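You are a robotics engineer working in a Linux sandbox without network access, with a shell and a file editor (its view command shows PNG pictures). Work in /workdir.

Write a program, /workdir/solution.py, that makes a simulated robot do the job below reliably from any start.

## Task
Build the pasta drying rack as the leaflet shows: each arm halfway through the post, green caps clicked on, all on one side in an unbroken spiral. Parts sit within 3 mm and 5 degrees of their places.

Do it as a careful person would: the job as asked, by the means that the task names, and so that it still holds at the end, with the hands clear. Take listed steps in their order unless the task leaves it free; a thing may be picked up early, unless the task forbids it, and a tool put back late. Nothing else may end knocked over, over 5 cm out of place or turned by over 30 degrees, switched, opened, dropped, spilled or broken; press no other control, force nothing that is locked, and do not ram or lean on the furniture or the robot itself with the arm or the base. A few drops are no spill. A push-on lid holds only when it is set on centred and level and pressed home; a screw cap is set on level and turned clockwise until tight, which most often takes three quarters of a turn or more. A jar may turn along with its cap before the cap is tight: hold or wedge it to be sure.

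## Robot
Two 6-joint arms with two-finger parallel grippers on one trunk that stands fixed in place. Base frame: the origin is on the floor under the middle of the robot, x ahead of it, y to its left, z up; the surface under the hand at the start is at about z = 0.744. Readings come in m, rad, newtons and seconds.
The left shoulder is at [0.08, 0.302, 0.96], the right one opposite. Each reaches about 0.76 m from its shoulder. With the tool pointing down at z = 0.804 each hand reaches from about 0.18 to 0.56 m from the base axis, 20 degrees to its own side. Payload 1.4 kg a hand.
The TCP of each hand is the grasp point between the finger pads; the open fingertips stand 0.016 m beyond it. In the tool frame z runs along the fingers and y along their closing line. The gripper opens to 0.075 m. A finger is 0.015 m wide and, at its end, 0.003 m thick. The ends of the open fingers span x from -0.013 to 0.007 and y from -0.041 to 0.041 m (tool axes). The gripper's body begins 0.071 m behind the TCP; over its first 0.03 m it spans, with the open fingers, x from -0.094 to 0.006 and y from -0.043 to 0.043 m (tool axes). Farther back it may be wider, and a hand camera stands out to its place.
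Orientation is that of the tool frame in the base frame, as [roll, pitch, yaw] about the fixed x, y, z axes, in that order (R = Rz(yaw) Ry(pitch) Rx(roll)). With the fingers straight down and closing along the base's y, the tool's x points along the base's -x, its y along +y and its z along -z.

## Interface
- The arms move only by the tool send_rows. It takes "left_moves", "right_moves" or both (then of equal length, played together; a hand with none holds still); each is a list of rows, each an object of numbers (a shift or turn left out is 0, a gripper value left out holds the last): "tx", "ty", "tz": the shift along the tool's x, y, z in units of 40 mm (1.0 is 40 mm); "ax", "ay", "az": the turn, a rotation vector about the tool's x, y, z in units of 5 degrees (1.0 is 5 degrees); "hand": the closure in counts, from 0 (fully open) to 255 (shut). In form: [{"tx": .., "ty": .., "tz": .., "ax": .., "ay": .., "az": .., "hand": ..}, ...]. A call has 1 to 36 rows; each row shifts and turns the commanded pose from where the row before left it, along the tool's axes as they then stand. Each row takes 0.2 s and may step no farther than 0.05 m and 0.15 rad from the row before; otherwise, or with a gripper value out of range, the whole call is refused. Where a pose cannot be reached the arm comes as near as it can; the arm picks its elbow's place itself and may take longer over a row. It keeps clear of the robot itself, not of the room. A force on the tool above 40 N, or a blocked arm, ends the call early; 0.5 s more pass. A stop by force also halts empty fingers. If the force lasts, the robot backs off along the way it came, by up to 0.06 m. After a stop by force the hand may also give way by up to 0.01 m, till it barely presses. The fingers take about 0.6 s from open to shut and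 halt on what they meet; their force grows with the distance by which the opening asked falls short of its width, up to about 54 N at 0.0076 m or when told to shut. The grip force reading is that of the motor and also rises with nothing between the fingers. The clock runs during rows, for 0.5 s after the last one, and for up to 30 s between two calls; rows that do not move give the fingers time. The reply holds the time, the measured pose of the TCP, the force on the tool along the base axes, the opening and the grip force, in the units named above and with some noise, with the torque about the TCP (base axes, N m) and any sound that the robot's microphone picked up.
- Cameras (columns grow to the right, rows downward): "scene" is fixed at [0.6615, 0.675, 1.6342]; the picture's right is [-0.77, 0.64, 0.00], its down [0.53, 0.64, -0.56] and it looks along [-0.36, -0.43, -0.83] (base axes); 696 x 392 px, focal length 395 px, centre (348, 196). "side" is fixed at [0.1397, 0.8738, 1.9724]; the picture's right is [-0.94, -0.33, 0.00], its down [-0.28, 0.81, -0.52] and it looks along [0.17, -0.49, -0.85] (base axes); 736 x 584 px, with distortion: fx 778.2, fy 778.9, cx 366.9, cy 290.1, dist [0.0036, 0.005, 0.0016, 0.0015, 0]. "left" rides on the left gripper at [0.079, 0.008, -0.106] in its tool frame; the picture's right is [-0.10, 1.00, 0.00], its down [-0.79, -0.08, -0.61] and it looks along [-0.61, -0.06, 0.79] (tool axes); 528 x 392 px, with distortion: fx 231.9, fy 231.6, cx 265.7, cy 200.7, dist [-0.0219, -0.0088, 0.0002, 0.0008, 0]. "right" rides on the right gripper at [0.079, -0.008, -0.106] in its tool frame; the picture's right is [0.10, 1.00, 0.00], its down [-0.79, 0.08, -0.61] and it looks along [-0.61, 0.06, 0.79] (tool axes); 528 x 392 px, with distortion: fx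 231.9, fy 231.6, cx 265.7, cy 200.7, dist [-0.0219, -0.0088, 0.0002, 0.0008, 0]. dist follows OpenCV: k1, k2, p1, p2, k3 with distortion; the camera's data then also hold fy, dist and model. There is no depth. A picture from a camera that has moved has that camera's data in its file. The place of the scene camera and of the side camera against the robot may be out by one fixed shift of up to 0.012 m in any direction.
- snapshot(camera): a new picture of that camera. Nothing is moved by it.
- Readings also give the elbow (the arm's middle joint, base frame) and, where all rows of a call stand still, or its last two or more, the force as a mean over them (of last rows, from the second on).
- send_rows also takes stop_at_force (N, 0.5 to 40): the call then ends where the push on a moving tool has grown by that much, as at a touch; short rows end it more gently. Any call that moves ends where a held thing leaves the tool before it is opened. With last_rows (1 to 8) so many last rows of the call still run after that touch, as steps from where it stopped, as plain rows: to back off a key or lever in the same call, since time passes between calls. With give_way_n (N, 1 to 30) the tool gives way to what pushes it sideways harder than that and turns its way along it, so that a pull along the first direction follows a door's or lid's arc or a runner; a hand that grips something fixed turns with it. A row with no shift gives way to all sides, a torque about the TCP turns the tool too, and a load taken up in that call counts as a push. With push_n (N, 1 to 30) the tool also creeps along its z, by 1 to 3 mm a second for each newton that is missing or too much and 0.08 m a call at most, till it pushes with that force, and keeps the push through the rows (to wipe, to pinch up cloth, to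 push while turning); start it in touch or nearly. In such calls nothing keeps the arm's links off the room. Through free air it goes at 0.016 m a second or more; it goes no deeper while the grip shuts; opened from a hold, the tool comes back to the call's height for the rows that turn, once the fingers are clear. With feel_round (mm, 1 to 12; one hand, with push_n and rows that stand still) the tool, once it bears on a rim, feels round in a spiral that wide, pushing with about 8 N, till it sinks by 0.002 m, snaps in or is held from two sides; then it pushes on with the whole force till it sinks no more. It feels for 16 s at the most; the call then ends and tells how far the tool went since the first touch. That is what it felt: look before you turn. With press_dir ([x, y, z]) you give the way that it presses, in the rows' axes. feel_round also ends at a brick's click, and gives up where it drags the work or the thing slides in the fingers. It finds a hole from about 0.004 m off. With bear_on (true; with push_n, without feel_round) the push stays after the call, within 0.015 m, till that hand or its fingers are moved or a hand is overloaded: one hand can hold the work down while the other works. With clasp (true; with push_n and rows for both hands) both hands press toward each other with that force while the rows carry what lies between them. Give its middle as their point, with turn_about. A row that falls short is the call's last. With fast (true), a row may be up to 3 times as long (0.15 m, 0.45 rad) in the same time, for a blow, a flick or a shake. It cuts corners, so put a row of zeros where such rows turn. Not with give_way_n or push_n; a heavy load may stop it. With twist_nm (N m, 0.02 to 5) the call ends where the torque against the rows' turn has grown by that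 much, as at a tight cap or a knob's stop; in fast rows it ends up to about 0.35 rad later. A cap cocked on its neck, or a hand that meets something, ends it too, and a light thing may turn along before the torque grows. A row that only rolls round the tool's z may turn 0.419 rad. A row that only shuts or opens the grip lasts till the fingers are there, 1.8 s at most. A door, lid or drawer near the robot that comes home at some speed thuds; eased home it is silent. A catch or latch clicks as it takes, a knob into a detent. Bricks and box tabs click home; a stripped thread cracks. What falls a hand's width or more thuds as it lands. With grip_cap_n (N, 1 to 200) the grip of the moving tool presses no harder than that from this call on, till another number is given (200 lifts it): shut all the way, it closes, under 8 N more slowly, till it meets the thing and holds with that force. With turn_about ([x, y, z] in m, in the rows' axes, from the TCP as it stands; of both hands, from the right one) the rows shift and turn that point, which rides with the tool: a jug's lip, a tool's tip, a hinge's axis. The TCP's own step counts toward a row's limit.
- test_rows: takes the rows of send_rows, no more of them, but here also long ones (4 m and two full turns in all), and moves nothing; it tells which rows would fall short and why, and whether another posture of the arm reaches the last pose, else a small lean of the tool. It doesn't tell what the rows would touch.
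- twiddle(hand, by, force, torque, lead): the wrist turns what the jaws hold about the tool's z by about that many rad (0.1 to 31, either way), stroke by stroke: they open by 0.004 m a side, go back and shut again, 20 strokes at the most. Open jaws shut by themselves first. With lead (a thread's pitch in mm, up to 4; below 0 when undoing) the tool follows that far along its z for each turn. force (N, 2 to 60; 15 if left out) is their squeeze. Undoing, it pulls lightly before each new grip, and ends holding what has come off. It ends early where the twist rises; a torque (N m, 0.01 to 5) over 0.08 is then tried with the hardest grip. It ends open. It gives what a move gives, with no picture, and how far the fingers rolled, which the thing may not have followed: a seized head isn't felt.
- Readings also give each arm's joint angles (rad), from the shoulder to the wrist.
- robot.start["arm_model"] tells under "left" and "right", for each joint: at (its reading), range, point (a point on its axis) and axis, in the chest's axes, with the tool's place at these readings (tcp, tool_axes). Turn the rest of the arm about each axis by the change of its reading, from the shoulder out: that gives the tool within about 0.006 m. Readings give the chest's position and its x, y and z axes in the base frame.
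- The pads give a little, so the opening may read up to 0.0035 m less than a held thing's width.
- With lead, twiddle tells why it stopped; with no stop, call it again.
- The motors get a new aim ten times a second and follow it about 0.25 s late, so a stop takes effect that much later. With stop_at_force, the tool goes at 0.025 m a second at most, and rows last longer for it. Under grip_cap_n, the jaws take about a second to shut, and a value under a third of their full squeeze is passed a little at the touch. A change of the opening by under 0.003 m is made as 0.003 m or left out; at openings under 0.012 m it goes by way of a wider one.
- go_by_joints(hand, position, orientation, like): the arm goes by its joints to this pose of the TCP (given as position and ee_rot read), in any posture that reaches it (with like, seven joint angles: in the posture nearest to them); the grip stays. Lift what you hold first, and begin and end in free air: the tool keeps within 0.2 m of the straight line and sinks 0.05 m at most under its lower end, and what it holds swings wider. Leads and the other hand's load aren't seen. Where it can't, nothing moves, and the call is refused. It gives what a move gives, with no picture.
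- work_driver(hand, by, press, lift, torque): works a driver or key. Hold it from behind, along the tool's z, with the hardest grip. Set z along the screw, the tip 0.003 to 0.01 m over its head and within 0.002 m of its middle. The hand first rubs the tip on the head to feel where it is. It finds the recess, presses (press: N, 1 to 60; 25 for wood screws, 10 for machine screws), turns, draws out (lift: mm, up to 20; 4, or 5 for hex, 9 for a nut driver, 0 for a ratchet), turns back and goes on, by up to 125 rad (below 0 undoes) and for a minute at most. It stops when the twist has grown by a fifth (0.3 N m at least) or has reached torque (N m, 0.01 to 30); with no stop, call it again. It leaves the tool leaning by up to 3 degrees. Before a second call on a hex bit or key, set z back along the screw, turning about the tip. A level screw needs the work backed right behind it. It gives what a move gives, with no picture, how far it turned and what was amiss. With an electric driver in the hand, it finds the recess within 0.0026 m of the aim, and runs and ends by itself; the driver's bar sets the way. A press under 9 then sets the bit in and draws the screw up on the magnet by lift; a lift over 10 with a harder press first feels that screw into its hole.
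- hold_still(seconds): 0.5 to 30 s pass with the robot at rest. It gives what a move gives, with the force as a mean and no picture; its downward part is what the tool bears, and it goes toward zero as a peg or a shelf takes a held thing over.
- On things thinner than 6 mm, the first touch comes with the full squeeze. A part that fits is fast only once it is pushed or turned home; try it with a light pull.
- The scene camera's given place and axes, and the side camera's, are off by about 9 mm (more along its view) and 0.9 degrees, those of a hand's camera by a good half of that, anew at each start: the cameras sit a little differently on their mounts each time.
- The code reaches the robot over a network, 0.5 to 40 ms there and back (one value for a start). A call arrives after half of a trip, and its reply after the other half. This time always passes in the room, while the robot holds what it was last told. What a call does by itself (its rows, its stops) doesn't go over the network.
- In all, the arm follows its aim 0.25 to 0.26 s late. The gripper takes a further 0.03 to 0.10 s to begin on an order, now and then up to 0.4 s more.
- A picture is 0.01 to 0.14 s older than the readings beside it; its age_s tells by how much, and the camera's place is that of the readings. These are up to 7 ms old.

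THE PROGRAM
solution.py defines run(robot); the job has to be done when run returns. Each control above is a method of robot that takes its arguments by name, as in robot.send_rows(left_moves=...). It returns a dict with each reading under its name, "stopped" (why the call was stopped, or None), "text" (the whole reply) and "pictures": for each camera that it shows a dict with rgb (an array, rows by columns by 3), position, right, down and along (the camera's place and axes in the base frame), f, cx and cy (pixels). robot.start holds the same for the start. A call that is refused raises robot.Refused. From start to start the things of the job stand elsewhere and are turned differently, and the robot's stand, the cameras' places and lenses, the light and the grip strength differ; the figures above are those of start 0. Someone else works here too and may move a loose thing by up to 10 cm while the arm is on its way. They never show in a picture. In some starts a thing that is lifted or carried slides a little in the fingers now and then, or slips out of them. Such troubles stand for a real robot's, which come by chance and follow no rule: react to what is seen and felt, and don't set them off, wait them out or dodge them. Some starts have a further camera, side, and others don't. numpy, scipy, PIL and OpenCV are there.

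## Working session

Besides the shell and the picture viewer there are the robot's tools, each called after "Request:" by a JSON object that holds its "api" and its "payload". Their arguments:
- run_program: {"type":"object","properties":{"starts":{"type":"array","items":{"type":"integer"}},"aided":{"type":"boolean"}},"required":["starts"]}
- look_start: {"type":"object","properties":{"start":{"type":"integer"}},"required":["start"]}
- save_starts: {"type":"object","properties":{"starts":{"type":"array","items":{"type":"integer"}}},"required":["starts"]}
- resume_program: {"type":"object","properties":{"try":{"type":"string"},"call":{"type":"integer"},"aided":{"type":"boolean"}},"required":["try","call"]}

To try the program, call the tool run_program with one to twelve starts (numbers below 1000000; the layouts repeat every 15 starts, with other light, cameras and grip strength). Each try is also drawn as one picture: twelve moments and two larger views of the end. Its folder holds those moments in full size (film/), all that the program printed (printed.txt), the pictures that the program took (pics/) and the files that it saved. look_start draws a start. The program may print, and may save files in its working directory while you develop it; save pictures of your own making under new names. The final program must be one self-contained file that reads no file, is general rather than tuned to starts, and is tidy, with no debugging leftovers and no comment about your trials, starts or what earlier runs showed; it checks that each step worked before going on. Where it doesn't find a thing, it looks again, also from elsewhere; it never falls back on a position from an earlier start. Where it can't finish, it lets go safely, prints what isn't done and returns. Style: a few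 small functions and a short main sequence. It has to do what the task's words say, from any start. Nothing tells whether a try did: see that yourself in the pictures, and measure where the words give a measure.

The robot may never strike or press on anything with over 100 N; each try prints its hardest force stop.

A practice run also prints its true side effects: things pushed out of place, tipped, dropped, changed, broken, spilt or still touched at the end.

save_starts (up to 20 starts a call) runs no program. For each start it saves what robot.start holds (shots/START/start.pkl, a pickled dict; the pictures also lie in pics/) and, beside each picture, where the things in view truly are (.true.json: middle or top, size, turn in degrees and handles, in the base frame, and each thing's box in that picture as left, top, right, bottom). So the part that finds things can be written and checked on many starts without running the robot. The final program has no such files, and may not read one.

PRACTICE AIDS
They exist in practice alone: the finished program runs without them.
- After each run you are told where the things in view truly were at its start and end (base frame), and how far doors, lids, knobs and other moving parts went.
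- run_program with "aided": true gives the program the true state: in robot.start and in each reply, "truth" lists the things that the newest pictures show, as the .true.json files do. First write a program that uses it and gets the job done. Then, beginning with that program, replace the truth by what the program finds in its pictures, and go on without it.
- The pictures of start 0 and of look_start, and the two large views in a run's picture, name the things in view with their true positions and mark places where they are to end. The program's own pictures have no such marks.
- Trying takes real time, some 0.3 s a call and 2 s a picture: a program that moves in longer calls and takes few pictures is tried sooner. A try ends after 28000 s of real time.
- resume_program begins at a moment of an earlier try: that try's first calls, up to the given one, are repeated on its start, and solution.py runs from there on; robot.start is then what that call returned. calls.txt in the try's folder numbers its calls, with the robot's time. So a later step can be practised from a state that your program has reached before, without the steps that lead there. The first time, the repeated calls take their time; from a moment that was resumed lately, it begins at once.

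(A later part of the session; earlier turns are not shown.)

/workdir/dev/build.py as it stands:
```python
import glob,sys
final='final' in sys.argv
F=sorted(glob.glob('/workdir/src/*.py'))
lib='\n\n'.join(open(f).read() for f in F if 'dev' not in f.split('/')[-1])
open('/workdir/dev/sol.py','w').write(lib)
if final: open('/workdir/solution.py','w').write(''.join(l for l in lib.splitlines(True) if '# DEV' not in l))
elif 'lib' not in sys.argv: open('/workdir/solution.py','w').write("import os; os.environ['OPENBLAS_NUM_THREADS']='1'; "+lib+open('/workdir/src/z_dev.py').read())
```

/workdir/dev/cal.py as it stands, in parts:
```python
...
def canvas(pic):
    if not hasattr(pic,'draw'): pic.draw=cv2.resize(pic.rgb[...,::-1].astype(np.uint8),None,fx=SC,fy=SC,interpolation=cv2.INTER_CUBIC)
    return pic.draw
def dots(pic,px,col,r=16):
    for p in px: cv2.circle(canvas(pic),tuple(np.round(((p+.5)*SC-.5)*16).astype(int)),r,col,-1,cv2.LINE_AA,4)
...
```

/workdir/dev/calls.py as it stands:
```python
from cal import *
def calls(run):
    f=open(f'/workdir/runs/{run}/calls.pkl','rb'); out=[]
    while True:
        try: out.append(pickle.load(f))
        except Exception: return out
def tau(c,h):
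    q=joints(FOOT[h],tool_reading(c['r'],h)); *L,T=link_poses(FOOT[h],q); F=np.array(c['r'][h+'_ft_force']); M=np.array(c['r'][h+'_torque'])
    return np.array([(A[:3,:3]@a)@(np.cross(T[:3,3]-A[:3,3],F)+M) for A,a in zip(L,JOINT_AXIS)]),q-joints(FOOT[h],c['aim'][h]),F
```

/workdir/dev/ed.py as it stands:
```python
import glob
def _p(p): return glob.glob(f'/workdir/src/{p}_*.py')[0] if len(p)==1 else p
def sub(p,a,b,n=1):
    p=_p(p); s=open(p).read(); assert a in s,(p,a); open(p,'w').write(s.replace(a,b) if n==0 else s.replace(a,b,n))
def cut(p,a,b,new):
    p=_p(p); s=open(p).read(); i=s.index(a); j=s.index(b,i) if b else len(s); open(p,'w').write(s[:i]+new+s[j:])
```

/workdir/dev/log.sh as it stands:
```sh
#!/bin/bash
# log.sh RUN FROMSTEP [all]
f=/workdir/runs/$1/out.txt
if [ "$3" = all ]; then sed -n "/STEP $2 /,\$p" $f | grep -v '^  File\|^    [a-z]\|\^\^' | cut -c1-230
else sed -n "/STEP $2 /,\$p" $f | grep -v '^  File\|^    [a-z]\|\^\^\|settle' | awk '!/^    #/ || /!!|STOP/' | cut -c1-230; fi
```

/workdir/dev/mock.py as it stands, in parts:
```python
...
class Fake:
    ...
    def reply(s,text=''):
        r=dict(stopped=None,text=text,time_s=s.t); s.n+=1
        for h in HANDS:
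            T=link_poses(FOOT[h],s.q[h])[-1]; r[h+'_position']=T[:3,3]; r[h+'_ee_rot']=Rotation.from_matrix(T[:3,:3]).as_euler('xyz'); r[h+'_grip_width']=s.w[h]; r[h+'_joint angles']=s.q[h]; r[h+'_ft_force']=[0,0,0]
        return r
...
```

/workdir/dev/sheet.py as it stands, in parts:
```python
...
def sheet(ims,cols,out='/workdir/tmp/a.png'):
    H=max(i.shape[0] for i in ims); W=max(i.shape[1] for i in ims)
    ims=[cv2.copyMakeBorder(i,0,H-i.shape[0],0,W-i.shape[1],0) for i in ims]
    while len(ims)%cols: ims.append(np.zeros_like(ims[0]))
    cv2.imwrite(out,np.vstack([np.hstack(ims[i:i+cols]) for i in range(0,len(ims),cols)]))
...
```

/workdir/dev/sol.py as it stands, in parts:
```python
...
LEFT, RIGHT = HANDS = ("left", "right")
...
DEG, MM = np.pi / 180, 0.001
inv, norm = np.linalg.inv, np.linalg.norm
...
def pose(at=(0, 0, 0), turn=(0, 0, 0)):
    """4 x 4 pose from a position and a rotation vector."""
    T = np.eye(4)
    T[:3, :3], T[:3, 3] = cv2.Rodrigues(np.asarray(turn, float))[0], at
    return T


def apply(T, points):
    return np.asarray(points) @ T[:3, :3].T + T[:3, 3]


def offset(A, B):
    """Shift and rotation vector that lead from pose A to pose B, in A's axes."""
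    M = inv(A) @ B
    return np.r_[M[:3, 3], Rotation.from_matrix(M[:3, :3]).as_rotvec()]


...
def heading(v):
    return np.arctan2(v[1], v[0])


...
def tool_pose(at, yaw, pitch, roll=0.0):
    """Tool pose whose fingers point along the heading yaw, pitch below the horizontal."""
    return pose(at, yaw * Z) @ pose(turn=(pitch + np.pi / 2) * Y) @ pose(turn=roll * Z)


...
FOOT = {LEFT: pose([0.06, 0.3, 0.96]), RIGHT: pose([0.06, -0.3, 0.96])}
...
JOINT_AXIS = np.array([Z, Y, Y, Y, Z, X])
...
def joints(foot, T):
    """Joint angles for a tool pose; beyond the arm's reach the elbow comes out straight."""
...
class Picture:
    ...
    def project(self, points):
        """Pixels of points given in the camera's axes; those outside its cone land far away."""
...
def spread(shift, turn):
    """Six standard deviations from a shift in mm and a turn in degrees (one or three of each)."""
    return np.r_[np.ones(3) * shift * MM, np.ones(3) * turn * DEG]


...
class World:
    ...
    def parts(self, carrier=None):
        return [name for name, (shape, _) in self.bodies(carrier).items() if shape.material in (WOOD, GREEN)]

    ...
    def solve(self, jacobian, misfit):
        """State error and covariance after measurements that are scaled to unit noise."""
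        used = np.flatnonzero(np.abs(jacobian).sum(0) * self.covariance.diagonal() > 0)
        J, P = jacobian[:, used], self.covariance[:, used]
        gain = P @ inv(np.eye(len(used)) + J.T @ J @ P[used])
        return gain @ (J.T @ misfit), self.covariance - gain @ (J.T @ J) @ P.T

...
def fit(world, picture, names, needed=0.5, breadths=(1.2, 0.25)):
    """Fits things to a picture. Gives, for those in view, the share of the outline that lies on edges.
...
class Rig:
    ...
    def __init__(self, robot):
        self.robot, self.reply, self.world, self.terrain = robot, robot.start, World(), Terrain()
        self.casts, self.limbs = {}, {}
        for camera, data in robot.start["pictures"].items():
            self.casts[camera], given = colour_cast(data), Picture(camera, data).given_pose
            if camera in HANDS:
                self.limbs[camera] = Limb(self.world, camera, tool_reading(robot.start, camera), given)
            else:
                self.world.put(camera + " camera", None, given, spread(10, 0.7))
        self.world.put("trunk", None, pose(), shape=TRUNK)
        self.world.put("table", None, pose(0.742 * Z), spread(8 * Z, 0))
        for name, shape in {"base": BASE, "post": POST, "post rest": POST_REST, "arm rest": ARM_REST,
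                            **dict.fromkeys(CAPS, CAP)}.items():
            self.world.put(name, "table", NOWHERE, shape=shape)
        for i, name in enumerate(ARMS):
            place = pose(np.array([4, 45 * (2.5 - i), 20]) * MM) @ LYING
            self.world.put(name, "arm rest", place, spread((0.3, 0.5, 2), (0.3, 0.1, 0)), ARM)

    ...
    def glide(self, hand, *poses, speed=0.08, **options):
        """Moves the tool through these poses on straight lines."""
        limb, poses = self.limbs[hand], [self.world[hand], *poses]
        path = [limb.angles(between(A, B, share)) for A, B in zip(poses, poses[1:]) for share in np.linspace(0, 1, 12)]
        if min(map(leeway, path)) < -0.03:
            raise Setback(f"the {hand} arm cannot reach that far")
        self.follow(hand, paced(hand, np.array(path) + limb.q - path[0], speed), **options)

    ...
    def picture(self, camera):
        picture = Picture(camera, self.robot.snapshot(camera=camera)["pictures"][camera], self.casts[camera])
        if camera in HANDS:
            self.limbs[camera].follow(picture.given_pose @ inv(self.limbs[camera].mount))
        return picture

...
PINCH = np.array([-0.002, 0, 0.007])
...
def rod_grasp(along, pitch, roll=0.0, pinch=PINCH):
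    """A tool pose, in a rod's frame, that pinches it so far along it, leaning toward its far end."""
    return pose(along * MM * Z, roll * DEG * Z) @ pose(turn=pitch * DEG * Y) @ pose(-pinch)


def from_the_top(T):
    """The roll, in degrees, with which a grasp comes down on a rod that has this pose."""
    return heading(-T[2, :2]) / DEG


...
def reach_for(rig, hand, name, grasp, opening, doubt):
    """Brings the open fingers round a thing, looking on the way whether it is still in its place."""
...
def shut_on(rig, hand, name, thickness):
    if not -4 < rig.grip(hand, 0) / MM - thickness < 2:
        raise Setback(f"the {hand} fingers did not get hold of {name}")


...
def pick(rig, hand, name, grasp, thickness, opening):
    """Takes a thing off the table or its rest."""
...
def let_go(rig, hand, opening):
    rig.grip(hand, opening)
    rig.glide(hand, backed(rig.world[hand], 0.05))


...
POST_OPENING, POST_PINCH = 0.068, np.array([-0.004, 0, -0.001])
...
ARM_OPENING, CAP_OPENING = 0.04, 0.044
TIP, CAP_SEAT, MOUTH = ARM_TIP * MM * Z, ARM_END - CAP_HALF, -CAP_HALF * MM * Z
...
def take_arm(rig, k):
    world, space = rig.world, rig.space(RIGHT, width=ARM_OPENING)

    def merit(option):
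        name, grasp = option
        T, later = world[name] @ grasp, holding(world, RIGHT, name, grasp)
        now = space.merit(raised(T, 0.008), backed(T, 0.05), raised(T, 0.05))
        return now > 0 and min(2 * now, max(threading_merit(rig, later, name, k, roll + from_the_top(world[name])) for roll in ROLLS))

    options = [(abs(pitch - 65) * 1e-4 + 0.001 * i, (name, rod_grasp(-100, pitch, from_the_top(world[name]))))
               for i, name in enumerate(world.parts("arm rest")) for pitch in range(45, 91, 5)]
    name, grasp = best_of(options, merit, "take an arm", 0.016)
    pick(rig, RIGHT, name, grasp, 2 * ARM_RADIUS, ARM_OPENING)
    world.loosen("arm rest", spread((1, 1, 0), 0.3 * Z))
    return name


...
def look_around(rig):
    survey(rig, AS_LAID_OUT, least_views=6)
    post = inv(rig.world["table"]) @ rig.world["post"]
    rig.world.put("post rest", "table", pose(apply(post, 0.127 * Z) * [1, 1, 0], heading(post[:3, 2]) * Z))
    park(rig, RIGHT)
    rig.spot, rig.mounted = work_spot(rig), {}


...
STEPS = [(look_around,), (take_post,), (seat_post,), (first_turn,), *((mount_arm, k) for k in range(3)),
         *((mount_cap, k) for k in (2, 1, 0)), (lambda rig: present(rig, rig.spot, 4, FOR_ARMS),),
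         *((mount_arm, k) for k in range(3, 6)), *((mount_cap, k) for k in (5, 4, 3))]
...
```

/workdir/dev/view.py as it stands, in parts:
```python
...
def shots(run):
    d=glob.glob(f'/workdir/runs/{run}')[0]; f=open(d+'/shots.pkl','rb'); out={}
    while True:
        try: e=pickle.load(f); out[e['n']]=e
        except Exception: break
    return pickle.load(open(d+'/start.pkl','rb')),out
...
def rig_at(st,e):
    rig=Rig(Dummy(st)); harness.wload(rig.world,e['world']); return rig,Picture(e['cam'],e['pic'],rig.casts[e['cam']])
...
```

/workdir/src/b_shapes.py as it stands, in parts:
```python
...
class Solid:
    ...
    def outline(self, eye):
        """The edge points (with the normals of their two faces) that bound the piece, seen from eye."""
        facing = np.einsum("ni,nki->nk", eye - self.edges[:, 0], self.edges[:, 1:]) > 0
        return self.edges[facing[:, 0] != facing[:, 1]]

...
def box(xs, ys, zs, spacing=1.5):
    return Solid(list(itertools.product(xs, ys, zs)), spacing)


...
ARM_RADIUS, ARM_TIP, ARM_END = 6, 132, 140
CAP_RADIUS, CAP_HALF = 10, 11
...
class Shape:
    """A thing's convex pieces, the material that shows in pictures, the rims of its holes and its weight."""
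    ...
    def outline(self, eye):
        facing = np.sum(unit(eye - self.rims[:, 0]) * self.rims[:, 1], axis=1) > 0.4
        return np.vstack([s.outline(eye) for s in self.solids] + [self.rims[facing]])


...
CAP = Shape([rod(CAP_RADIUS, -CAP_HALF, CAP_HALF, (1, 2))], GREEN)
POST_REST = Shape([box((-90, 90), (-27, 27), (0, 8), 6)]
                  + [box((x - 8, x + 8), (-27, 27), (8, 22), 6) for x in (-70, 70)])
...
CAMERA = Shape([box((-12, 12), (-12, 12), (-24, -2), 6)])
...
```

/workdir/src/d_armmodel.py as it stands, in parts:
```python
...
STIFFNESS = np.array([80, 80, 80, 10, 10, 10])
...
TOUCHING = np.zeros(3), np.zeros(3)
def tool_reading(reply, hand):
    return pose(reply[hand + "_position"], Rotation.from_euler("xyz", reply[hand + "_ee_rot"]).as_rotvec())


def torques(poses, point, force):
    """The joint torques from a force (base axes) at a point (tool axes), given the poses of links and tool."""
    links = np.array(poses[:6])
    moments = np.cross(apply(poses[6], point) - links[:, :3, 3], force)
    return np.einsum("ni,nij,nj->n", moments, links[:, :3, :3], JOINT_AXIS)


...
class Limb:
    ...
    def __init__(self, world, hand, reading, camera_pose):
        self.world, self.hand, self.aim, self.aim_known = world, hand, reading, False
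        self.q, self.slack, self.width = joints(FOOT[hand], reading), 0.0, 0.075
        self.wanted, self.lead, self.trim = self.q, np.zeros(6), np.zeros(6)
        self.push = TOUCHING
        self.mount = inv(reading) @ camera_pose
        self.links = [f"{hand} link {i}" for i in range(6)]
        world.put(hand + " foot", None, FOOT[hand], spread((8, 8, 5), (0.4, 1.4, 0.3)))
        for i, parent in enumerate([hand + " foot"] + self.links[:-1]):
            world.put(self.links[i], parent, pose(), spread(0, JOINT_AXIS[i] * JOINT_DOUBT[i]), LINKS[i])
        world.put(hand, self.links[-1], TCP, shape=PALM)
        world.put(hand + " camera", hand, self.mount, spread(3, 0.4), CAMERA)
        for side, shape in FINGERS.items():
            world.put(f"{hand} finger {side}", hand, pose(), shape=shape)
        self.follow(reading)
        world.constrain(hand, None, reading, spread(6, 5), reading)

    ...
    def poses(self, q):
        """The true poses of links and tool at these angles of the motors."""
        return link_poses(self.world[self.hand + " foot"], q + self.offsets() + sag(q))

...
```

```bash
cd /workdir; for s in 1 3 7; do dev/log.sh 016_start$s 2 | cut -c1-150 | head -60; done
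```

```text
STEP 2 seat_post [] call 29 t 37 real 48
  best seat the post (40, 0)
   see#31 left  p:91 | p[-2,-1,1]y-151t1
   see#33 right b:78 p:92 | b[-1,-5,-1]y-155t0 p[0,0,-1]y-151t1
   see#36 right b:94 p:71 | b[-1,-5,-1]y-155t0 p[-2,-6,1]y-154t1
   see#39 right b:94 p:90 | b[-1,-5,-1]y-155t0 p[-2,-6,1]y-154t0
   dab [ 0.3 -0.2 -4.6] [-0.2  1.8 -0.8] [-0.6 -4.6 11.8  1.   0.2 -0.2]
pressed 0 [-0.7  2.2  1.1  0.4 -0.2 -0.1]
pressed 10 [-3.4  3.5 -2.9  0.7  0.5 -0. ]
pressed 0 [-1.   2.2  1.5  0.4 -0.   0.1]
   see#47 right b:93 p:94 | b[-1,-6,-1]y-154t0 p[0,-6,0]y-154t0
post miss [ 0.  -0.2  0.   0.4  0.3 -0. ]
STEP 3 first_turn [] call 47 t 68 real 110
present [-0.  0.] 1.6288630742419914
STEP 4 mount_arm [0] call 47 t 68 real 110
  best take an arm (16, 0)
   see#50 right b:91 p:95 | b[-1,-5,-1]y-154t0 p[-2,-6,0]y-154t0
   see#52 right b:95 p:100 | b[0,-5,-1]y-154t0 p[-2,-6,0]y-154t0
  best thread an arm (30, 0)
   see#61 right b:93 p:100 a0:75 | b[0,-5,0]y-154t0 p[-1,-6,1]y-154t0 a0[-5,-4,-3]
   see#63 left  p:98 a0:92 | p[0,-6,3]y-154t0 a0[-1,-8,0]
   see#66 left  p:97 a0:94 | p[0,-5,2]y-154t0 a0[-1,-8,1]
   see#69 left  p:97 a0:94 | p[0,-5,2]y-154t0 a0[-1,-7,1]
   dab [-0.5 -0.5 -2.7] [ 0.  -1.5  2.4] [-4.  -1.9  6.7 -0.3 -0.7 -0.7]
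thread -15 [-0.3 -0.9 -0.8  0.3 -0.   0. ] [-1.9, -0.8, -0.2]
   see#77 left  p:98 a0:94 | p[0,-4,2]y-154t0 a0[-1,-8,0]
thread -30 [-0.1 -0.8  0.1  0.1 -0.1  0. ] [-2.6, 0.1, 0.1]
   see#79 left  p:99 a0:93 | p[0,-5,1]y-154t1 a0[-1,-7,0]
thread -45 [-0.6 -0.3 -0.6  0.2 -0.1 -0.1] [-2.4, -0.4, 0.7]
   see#81 left  p:99 a0:94 | p[-1,-4,1]y-154t1 a0[-1,-7,1]
thread -70 [-1.3 -1.5 -0.1  0.2 -0.4 -0.2] [-5.9, 0.8, 0.2]
   see#83 left  p:99 a0:95 | p[-1,-3,1]y-154t2 a0[-1,-7,0]
thread -100 [-1.7 -1.2 -0.3  0.1 -0.5 -0.3] [-4.0, -0.4, -0.7]
   see#85 left  p:97 a0:94 | p[-2,-3,1]y-154t2 a0[-1,-6,1]
thread -130 [-2.2 -2.   0.4  0.  -0.2 -0.3] [-6.0, 0.5, -1.0]
   see#87 left  p:99 a0:93 | p[-2,-3,1]y-154t2 a0[0,-6,1]
thread -151 [-2.5 -1.6  0.3 -0.1 -0.2 -0.3] [-3.8, -0.1, -0.8]
   see#89 left  p:99 a0:88 | p[-2,-3,1]y-154t2 a0[0,-6,1]
   see#92 left  p:96 a0:89 | p[-1,-5,2]y-154t0
arm [ 0.5 -0.   2.3 -0.5 -0.2  0. ]
STEP 5 mount_arm [1] call 93 t 121 real 198
  best take an arm (16, 0)
   see#96 right b:99 p:100 | b[0,-5,0]y-154t0 p[0,-5,2]y-154t0
   see#98 right b:97 | b[0,-5,0]y-154t0
Traceback (most recent call last):
<run_path>.Setback: the right fingers did not get hold of arm 1
STEP 2 seat_post [] call 29 t 40 real 51
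  best seat the post (40, 0)
   see#31 left  p:90 | p[0,-3,7]y-157t1
   see#33 right b:93 p:78 | b[1,-3,0]y-67t0 p[0,-2,1]y-157t1
   see#36 right b:98 p:98 | b[1,-3,0]y-67t0 p[0,-3,2]y-157t0
   see#39 right b:99 p:98 c2:42 | b[1,-2,0]y-67t0 p[1,-3,2]y-157t0
   dab [-0.4  0.2 -4.4] [0.1 0.1 0.8] [-0.8 -6.3 12.5  1.5 -0.3 -0.4]
pressed 0 [-0.5  1.4  0.8  0.4  0.1  0.2]
pressed 10 [-2.4  2.7 -2.7  0.5  0.4 -0.2]
pressed 0 [-0.2  0.8  1.2  0.1  0.2  0.1]
   see#47 right b:98 p:100 c2:42 | b[1,-2,0]y-67t0 p[1,-3,0]y-157t0
post miss [ 0.  -0.2  0.   0.1  0.2 -0. ]
STEP 3 first_turn [] call 47 t 68 real 104
present [-0.  0.] 3.837654545471948
  best move the rack (1000, 28)
   see#51 left  p:99 | p[0,-3,1]y-157t0
   see#53 left  p:94 | p[0,-3,1]y-157t0
    #57 t86 send l n2 [469.9  16.9 914.8] F [0.2, -0.7, -0.8] w 0.0683 !! ["left hand out of reach, approached as far as the arm can: row 1 (row 1: th
Traceback (most recent call last):
<run_path>.Setback: an arm was stopped on its way
STEP 2 seat_post [] call 31 t 39 real 50
  best seat the post (21, 0)
   see#33 left  p:89 | p[2,-3,5]y-97t2
   see#35 right b:94 p:63 | b[1,-4,-1]y82t0 p[0,-4,0]y-97t2
   see#38 right b:87 p:71 | b[1,-3,-1]y82t0 p[1,-3,-1]y-96t2
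   see#41 right b:90 p:79 | b[1,-3,-1]y82t0 p[1,-3,-1]y-96t1
   dab [-0.1  0.4 -2.5] [0.3 0.5 0.7] [ 1.1 -2.8 13.9  0.9  0.7  0.3]
pressed 0 [ 0.5  1.3  1.4  0.3 -0.3 -0.1]
pressed 10 [ 1.9  2.9 -5.4  1.  -0.5  0. ]
pressed 0 [ 1.1  1.   0.1  0.3 -0.1  0.3]
   see#52 right b:95 p:77 | b[2,-3,-1]y82t0 p[1,-4,0]y-96t0
post miss [-0.1 -0.2  0.1  0.2 -0.1  0.1]
STEP 3 first_turn [] call 52 t 66 real 99
present [-0.1  0.1] -55.15512296068565
  best move the rack (1000, 28)
   see#56 left  p:99 | p[1,-3,-2]y-96t0
   see#58 left  p:98 | p[1,-3,-2]y-96t0
   see#65 right b:11 p:62 c5:10 | b[0,-5,-1]y63t0 p[0,-6,-2]y-118t0
present [-0. -0.] 1.6000239188514758
STEP 4 mount_arm [0] call 65 t 92 real 136
  best take an arm (16, 0)
   see#68 right b:4 p:54 | b[1,-3,-1]y63t0 p[1,-4,-2]y-118t0
   see#70 right b:5 p:76 | b[1,-2,-1]y63t0 p[1,-3,-2]y-118t0
Traceback (most recent call last):
<run_path>.Setback: the right fingers did not get hold of arm 0
```

```bash
cd /workdir; grep '#57' runs/016_start3/out.txt; dev/log.sh 016_start7 3 all | cut -c1-130| grep -v settle; cd dev; python3 view.py 016_start7,016_start1 "[58,65,70];[98,66,89]" 3 1.2 pre
```

```text
    #57 t86 send l n2 [469.9  16.9 914.8] F [0.2, -0.7, -0.8] w 0.0683 !! ["left hand out of reach, approached as far as the arm can: row 1 (row 1: the arm can't take that pose from this posture; short by 0.0 m and 0.052 rad)"]
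STEP 3 first_turn [] call 52 t 66 real 99
present [-0.1  0.1] -55.15512296068565
    #53 t70 send r n14 [ 276.8 -376.2 1063.5] F [0.0, -0.3, -1.3] w 0.075
  best move the rack (1000, 28)
    #54 t71 send l n2 [562.2 -83.4 934.1] F [2.1, -1.4, -1.2] w 0.0679
    #55 t74 send l n12 [563.7 -59.7 924.4] F [-4.1, 2.8, 1.2] w 0.0679
   see#56 left  p:99 | p[1,-3,-2]y-96t0
    #57 t76 send l n5 [584.9 -72.3 920.4] F [-2.6, 0.7, 1.3] w 0.0679
   see#58 left  p:98 | p[1,-3,-2]y-96t0
    #59 t78 send l n5 [605.1 -86.4 919.2] F [-2.1, 1.6, 1.2] w 0.0679
    #60 t79 send l n2 [605.3 -86.1 918.5] F [-1.6, 0.4, 1.7] w 0.037
    #61 t86 send l n28 [478.3 -19.  917.3] F [-3.7, -0.3, 0.4] w 0.0363
    #62 t87 send l n2 [471.8 -19.6 916.8] F [-2.1, 1.0, 0.8] w 0.0682
    #63 t88 send l n6 [472.3  30.2 914.2] F [1.6, -1.2, -1.0] w 0.0682
    #64 t92 send r n13 [ 421.1 -102.   952.4] F [-3.7, -1.7, 0.2] w 0.075
   see#65 right b:11 p:62 c5:10 | b[0,-5,-1]y63t0 p[0,-6,-2]y-118t0
present [-0. -0.] 1.6000239188514758
STEP 4 mount_arm [0] call 65 t 92 real 136
  best take an arm (16, 0)
    #66 t93 send r n2 [ 419.9 -101.6  949.9] F [-0.4, -0.7, 0.3] w 0.04
    #67 t96 send r n10 [ 411.6 -267.9  817.2] F [0.3, 0.5, 0.3] w 0.04
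   see#68 right b:4 p:54 | b[1,-3,-1]y63t0 p[1,-4,-2]y-118t0
    #69 t98 send r n5 [ 421.3 -269.5  794.7] F [-1.1, 0.5, 1.2] w 0.04
   see#70 right b:5 p:76 | b[1,-2,-1]y63t0 p[1,-3,-2]y-118t0
    #71 t100 send r n5 [ 432.9 -268.3  774. ] F [-4.5, 0.6, 1.8] w 0.04
    #72 t101 send r n1 [ 432.9 -268.3  774. ] F [-3.6, 1.0, 2.5] w 0.04
    #73 t101 send r n1 [ 432.8 -268.6  774.1] F [-2.9, 0.6, 4.0] w 0.04
    #74 t102 send r n1 [ 432.9 -268.8  773.8] F [-3.5, 1.1, 4.6] w 0.0399
    #75 t103 send r n2 [ 434.  -269.1  774.5] F [-3.4, 1.3, 4.3] w 0.0203
Traceback (most recent call last):
<run_path>.Setback: the right fingers did not get hold of arm 0
```

View /workdir/tmp/a.png

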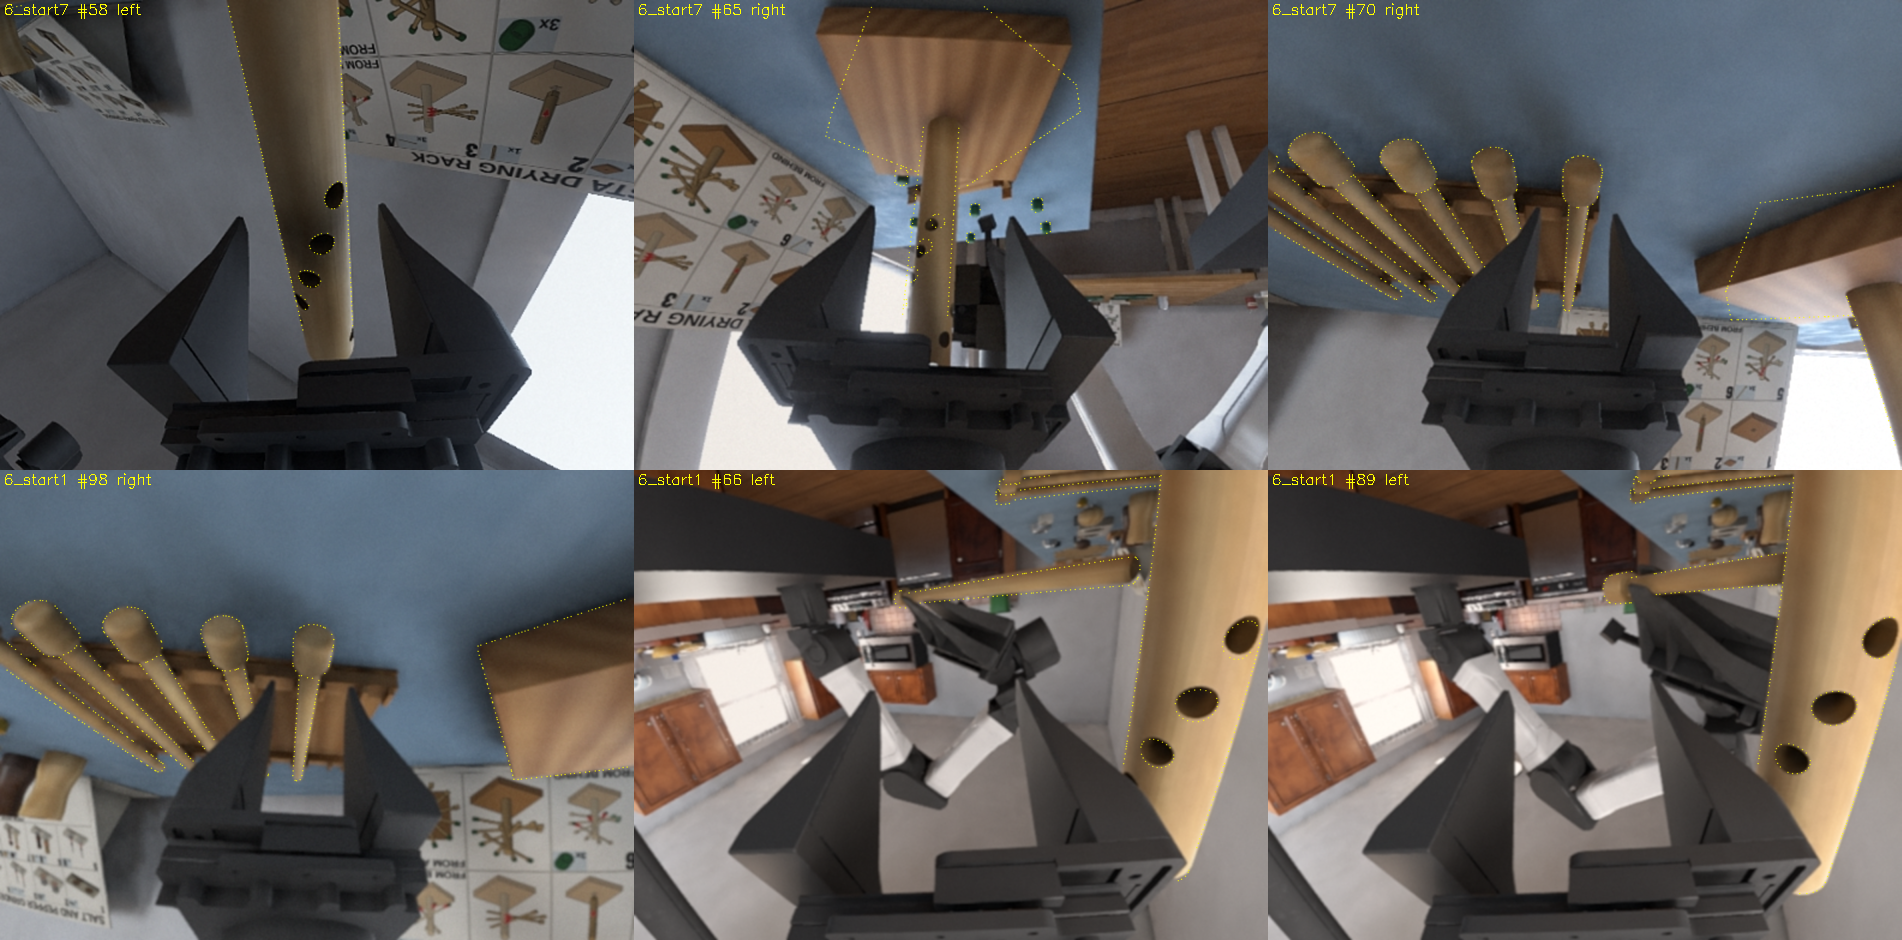

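```bash
cd /workdir/dev; cat > t14.py <<'EOF'
from view import *
ims=[]
for run,n,crop in [('016_start1',98,(190,90,360,290)),('016_start7',70,(190,100,360,300)),('016_start1',96,(190,90,360,290)),('016_start7',58,(170,130,390,330))]:
    st,S=shots(run); rig,p=rig_at(st,S[n]); w=rig.world; cal.SC=5; p.rgb=np.clip(p.rgb*1.8,0,255)
    cam=w[p.camera]
    for name in ['arm rest',f'{S[n]["cam"]} finger 1',f'{S[n]["cam"]} finger -1']:
        sh=w.frames[name].shape; P=apply(w[name],sh.outline(apply(inv(w[name]),cam[:3,3]))[:,0]); dots(p,p.project(apply(inv(cam),P)),(0,255,255) if name=='arm rest' else (0,0,255))
    print(offset(rig.limbs[S[n]['cam']].mount,w.frames[p.camera].local)/spread(1,1),np.sqrt(w.covariance.diagonal()[w.frames[p.camera].slot])/spread(1,1))
    ims.append(canvas(p)[crop[1]*5:crop[3]*5-250,crop[0]*5:crop[2]*5][:,:900])
sheet(ims,2)
EOF
python3 t14.py
```

```text
[  3.05  -1.18 -10.88  -0.11   0.57   0.03] [0.61 0.86 0.4  0.08 0.18 0.22]
[  5.19   0.17 -14.69   0.41   0.34   0.2 ] [1.33 1.78 0.92 0.14 0.25 0.31]
[  2.87  -1.19 -10.18  -0.09   0.6    0.1 ] [0.62 0.88 0.46 0.09 0.18 0.22]
[ 6.07 -2.21  2.76 -0.13 -0.22 -0.06] [0.72 0.76 0.86 0.24 0.28 0.28]
```

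View /workdir/tmp/a.png

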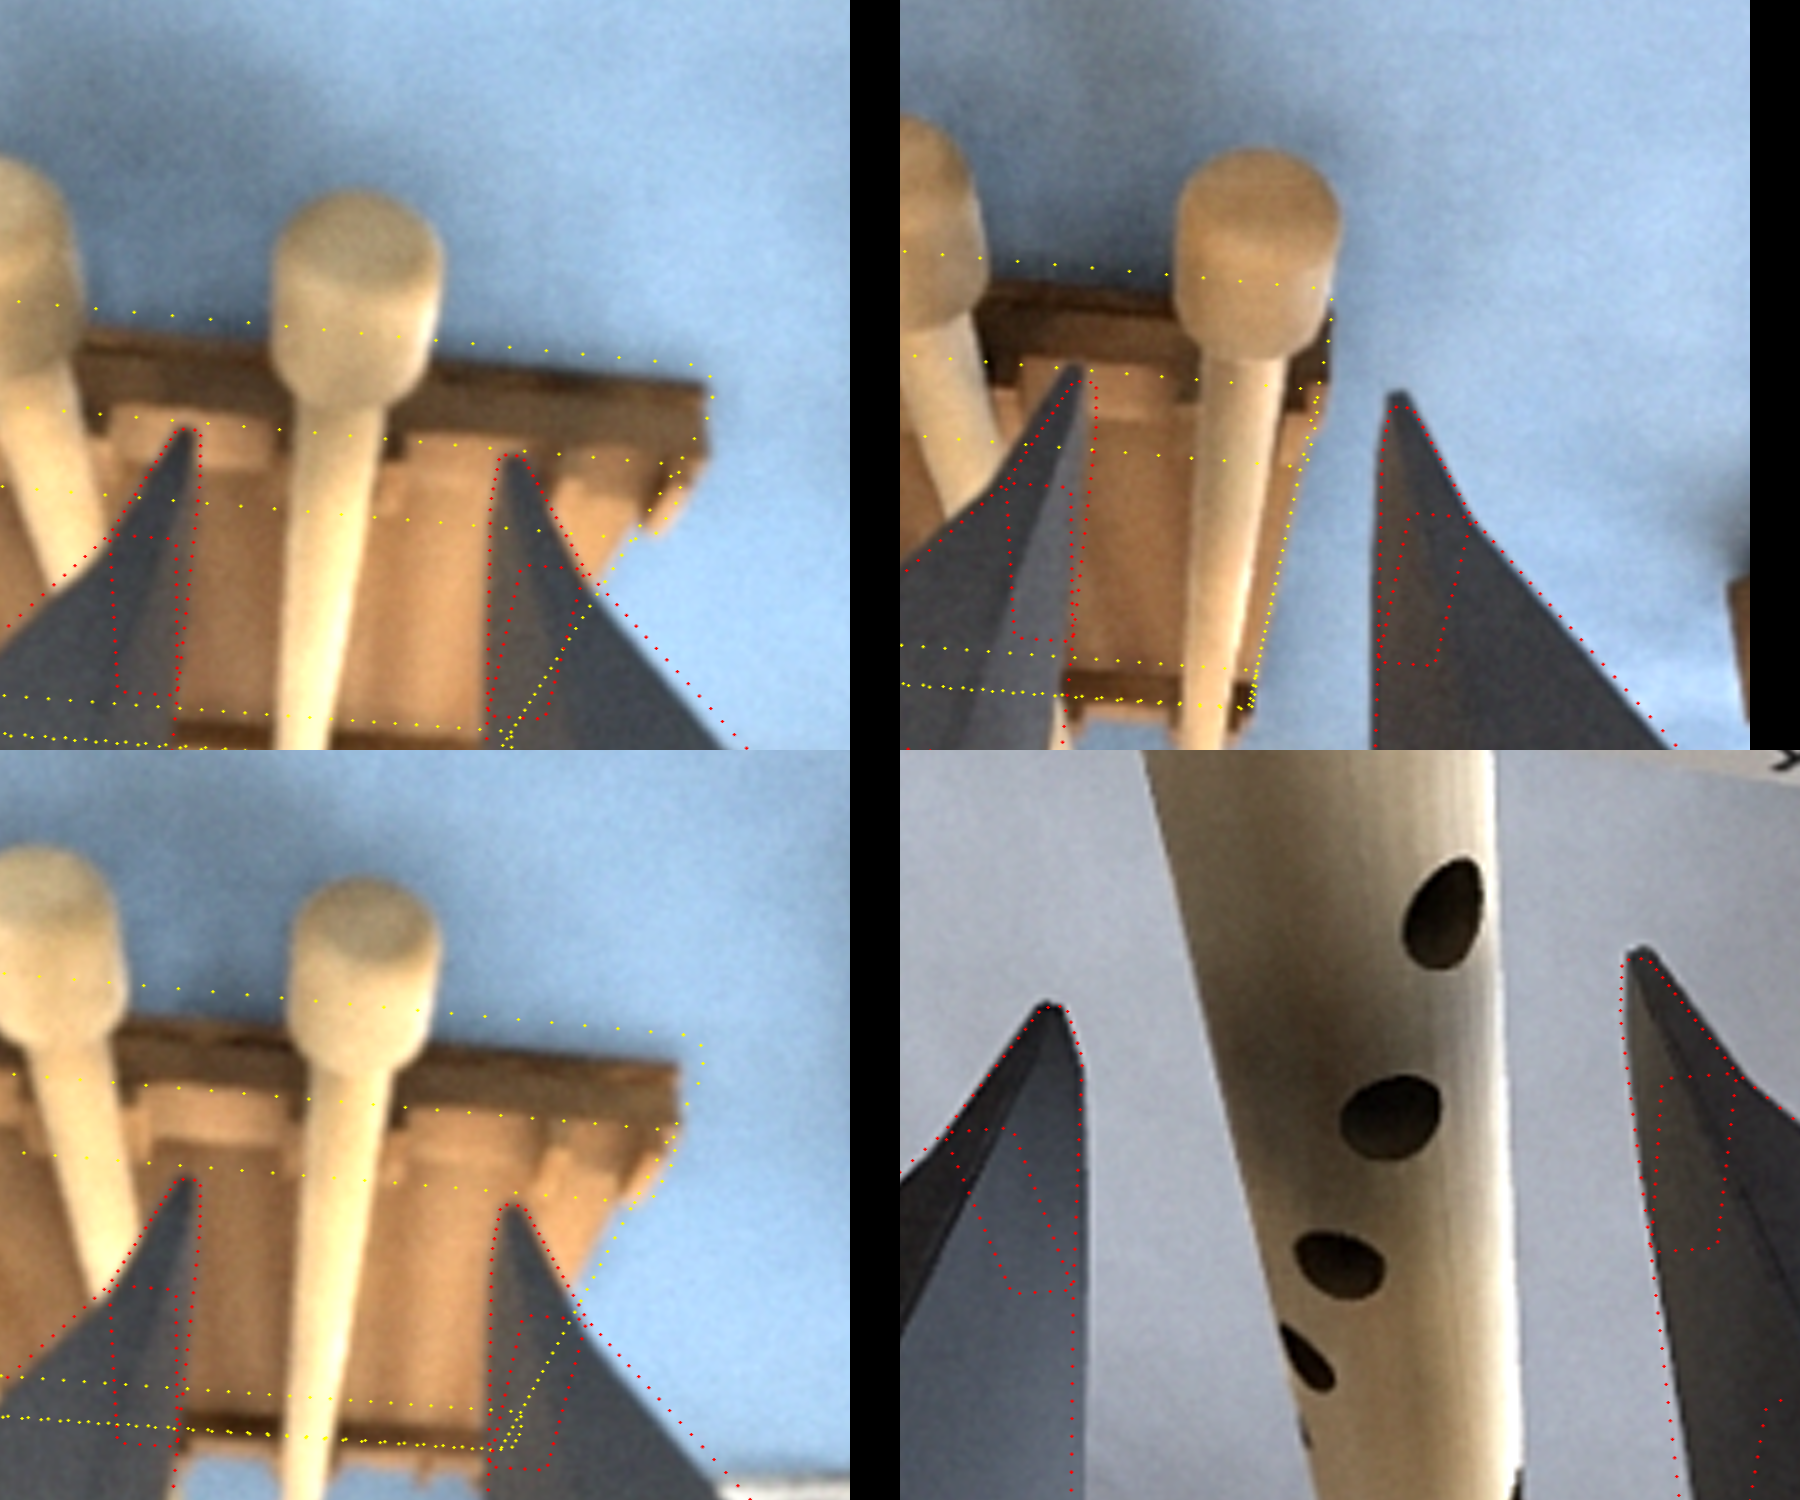

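```bash
cd /workdir/dev; cat >> view.py <<'EOF'
def hit(w,p,name,px,z):
    T=inv(w[name])@w[p.camera]; xy=cv2.undistortPoints(np.array([[px]],float),np.array([[p.focal[0],0,p.centre[0]],[0,p.focal[1],p.centre[1]],[0,0,1]]),np.array(p.distortion,float))[0,0]
    d=T[:3,:3]@np.r_[xy,1]; return (T[:3,3]+d*(z*MM-T[2,3])/d[2])/MM
EOF
python3 - <<'EOF'
from view import *
st,S=shots('016_start1'); rig,p=rig_at(st,S[96]); w=rig.world; fit(w,p,w.parts())
f=lambda x,y:(x/5+190-.4,(y-750)/5+90-.4)
for t,(x,y),z in [('floor corner',(678,1068),0),('near top',(200,1085),14),('far top',(200,1135),14),('chock near top',(665,1145),20),('chock far top',(630,1203),20),('chock2 near',(552,1150),20),('far saddle near top',(400,1455),14),('far saddle bottom',(400,1428),2)]: print(t,hit(w,p,'arm rest',f(x,y),z))
print([t for t in S[96]['truth'] if 'rest' in t['name']], w.frames['arm 1'].local[:3,3]/MM)
st,S=shots('016_start7'); rig,p=rig_at(st,S[35]); w=rig.world; fit(w,p,w.parts()); del p.draw; cal.SC=6
cam=w[p.camera]; name='post rest'; sh=w.frames[name].shape; P=apply(w[name],sh.outline(apply(inv(w[name]),cam[:3,3]))[:,0]); px=p.project(apply(inv(cam),P)); dots(p,px,(0,255,255))
a,b=(px.min(0)*6-60).astype(int),(px.max(0)*6+60).astype(int); im=[canvas(p)[a[1]:b[1],a[0]:b[0]][::-1,::-1]]
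st,S=shots('016_start1'); rig,p=rig_at(st,S[96]); im.append(canvas(p)[130*6:260*6,200*6:340*6][::-1,::-1]); sheet(im,2)
EOF
```

```text
   right b:99 p:100 a1:99 a2:95 a3:95 a4:92 a5:71
floor corner [-88.81 126.93   0.  ]
near top [-89.62  42.28  14.  ]
far top [-74.96  41.72  14.  ]
chock near top [-92.33 121.76  20.  ]
chock far top [-73.66 121.17  20.  ]
chock2 near [-88.03 103.21  20.  ]
far saddle near top [84.82 96.36 14.  ]
far saddle bottom [92.91 96.94  2.  ]
[{'name': 'dowel rest', 'centre': [0.515, -0.37, 0.75], 'size': [0.253, 0.19, 0.02], 'yaw': -105.0, 'tilt': 0, 'foot_top_z': [0.74, 0.76]}] [ 3.7  67.52 19.87]
   right b:92 p:61 c0:80 c2:100 c3:100 c4:100 c5:100
```

View /workdir/tmp/a.png

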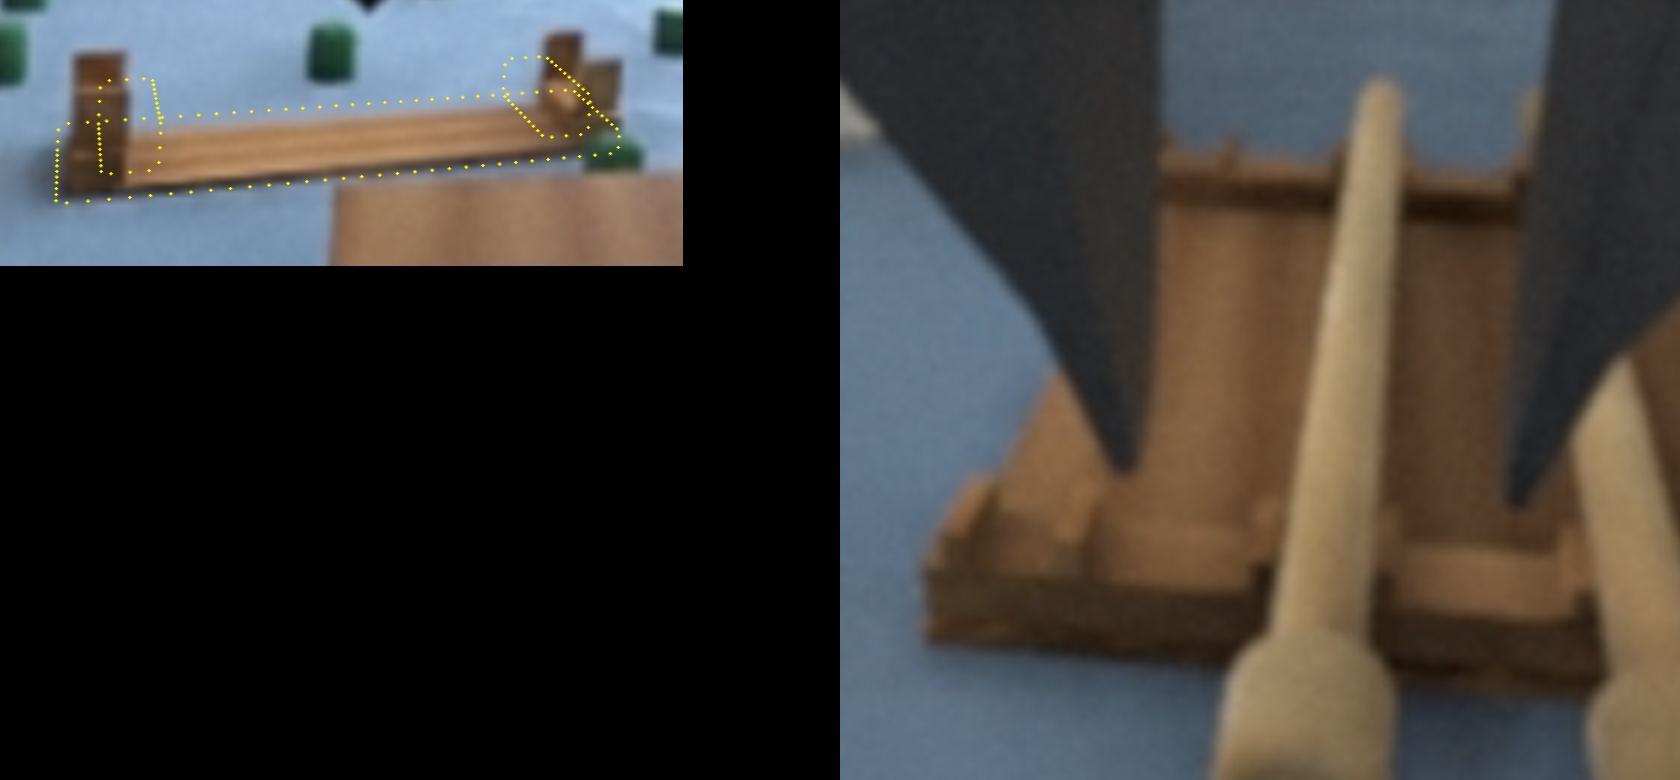

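```bash
cd /workdir/dev; python3 - <<'EOF'
from calls import *
for c in calls('016_start3')[-4:]: print(c['n'],joints(FOOT[LEFT],c['aim'][LEFT])/DEG,joints(FOOT[LEFT],tool_reading(c['r'],LEFT))/DEG,np.array(c['r']['left_joint angles'])/DEG)
for r in ('016_start7','016_start3','016_start1'): print(r,max(c['r']['left_grip_force'] for c in calls(r)))
from ed import *
cut('b','POST_REST =','TRUNK =','''POST_REST = Shape([box((-90, 90), (-27, 27), (0, 3), 6)] + [box(ends, (-27, 27), (3, 33), 6) for ends in ((-90, -74), (74, 90))])
ARM_REST = Shape([box((-95, 95), (-126, 126), (0, 3), 6)] + [box(ends, (-126, 126), (3, 20), 6) for ends in ((-95, -79), (79, 95))])
''')
sub('g','np.array([4, 45 * (2.5 - i), 20])','np.array([0, 45 * (2.5 - i), 20])')
sub('d','self.mount, spread(3, 0.4), CAMERA','self.mount, spread((4, 4, 8), 0.4), CAMERA')
sub('j','rod_grasp(-100, pitch, from_the_top(world[name]))','rod_grasp(-CAP_SEAT, pitch, from_the_top(world[name]), PINCH / 2)')
sub('j','pick(rig, RIGHT, name, grasp, 2 * ARM_RADIUS, ARM_OPENING)','pick(rig, RIGHT, name, grasp, 2 * CAP_RADIUS, ARM_OPENING)')
sub('h','apply(post, 0.127 * Z)','apply(post, 0.132 * Z)')
EOF
cat > cfg.py <<'EOF'
def experiment(G,rig,spy,S):
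    globals().update({k:v for k,v in G.items() if k[:2]!='__'}); w=rig.world
    for step,*a in STEPS[:3]: step(rig,*a)
    print('STEP 9 '); l=rig.limbs[LEFT]
    def log(tag):
        rig.picture(RIGHT); t={t['name'][-4:]:t for t in spy.truth}; P=l.poses(l.q); ax=np.array([T[:3,:3]@a for T,a in zip(P,JOINT_AXIS)])
        J=np.c_[np.array([torques(P,POST_PINCH,f) for f in np.eye(3)]).T,ax]; W=np.linalg.solve(J,(joints(FOOT[LEFT],l.aim)-l.q-l.lead-l.trim)*STIFFNESS)
        print(tag,'hand %.1f'%(heading(w[LEFT][:3,2])/DEG),t['base']['centre'],t['base']['yaw'],t['base']['tilt'],t['post']['yaw'],t['post']['tilt'],'F',W[:3],'M/10',W[3:]*10,rig.reply['left_grip_force'])
    yaw=heading(w['post'][:3,3]-FOOT[LEFT][:3,3]); at=apply(w['post'],.135*Z)
    T=lambda a,d=0: tool_pose(at,yaw,0)@pose(-d*Z)@inv(tool_pose([0,0,0],0,0))@tool_pose([0,0,0],a*DEG,5*DEG)@pose(-pinch)
    for pinch in (POST_PINCH,POST_PINCH-.008*Z):
        reach_for(rig,LEFT,'post',inv(w['post'])@T(-15),POST_OPENING,spread(1,.3)); shut_on(rig,LEFT,'post',38); log('0')
        for a in (-10,-5,0,15): rig.glide(LEFT,T(a),push=TOUCHING); log(a)
        rig.glide(LEFT,T(-15),push=TOUCHING,speed=.2); log('fast back')
        if pinch is not POST_PINCH:
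            for d in (.01,.02,.04): rig.glide(LEFT,T(-15,d),push=TOUCHING); log(d)
        let_go(rig,LEFT,POST_OPENING)
EOF
python3 build.py
```

```text
54 [-18.77  44.39  20.91 -67.73 -67.73   1.11] [-18.61  43.54  21.41 -66.67 -68.03   1.95] [ 18.62  43.49   0.   111.38 -66.69  22.    -1.89]
55 [-18.77  44.39  20.91 -67.73 -67.73   1.11] [-18.55  43.8   21.21 -66.68 -68.15   1.87] [ 18.62  43.77   0.   111.33 -66.69  21.89  -1.89]
56 [-17.29  38.6   32.67 -73.26 -65.46   1.87] [-17.45  38.92  32.26 -73.58 -62.97   3.48] [ 17.48  38.9    0.   122.21 -73.63  26.99  -3.5 ]
57 [-17.29  38.6   32.67 -73.26 -65.46   1.87] [-17.54  38.97  32.27 -73.52 -62.65   3.65] [ 17.59  39.02   0.   122.21 -73.51  27.39  -3.72]
016_start7 53.4
016_start3 51.5
016_start1 54.9Traceback (most recent call last):
  File "<stdin>", line 12, in <module>
  File "/workdir/dev/ed.py", line 4, in sub
    p=_p(p); s=open(p).read(); assert a in s,(p,a); open(p,'w').write(s.replace(a,b) if n==0 else s.replace(a,b,n))
                                      ^^^^^^
AssertionError: ('/workdir/src/h_survey.py', 'apply(post, 0.127 * Z)')
```

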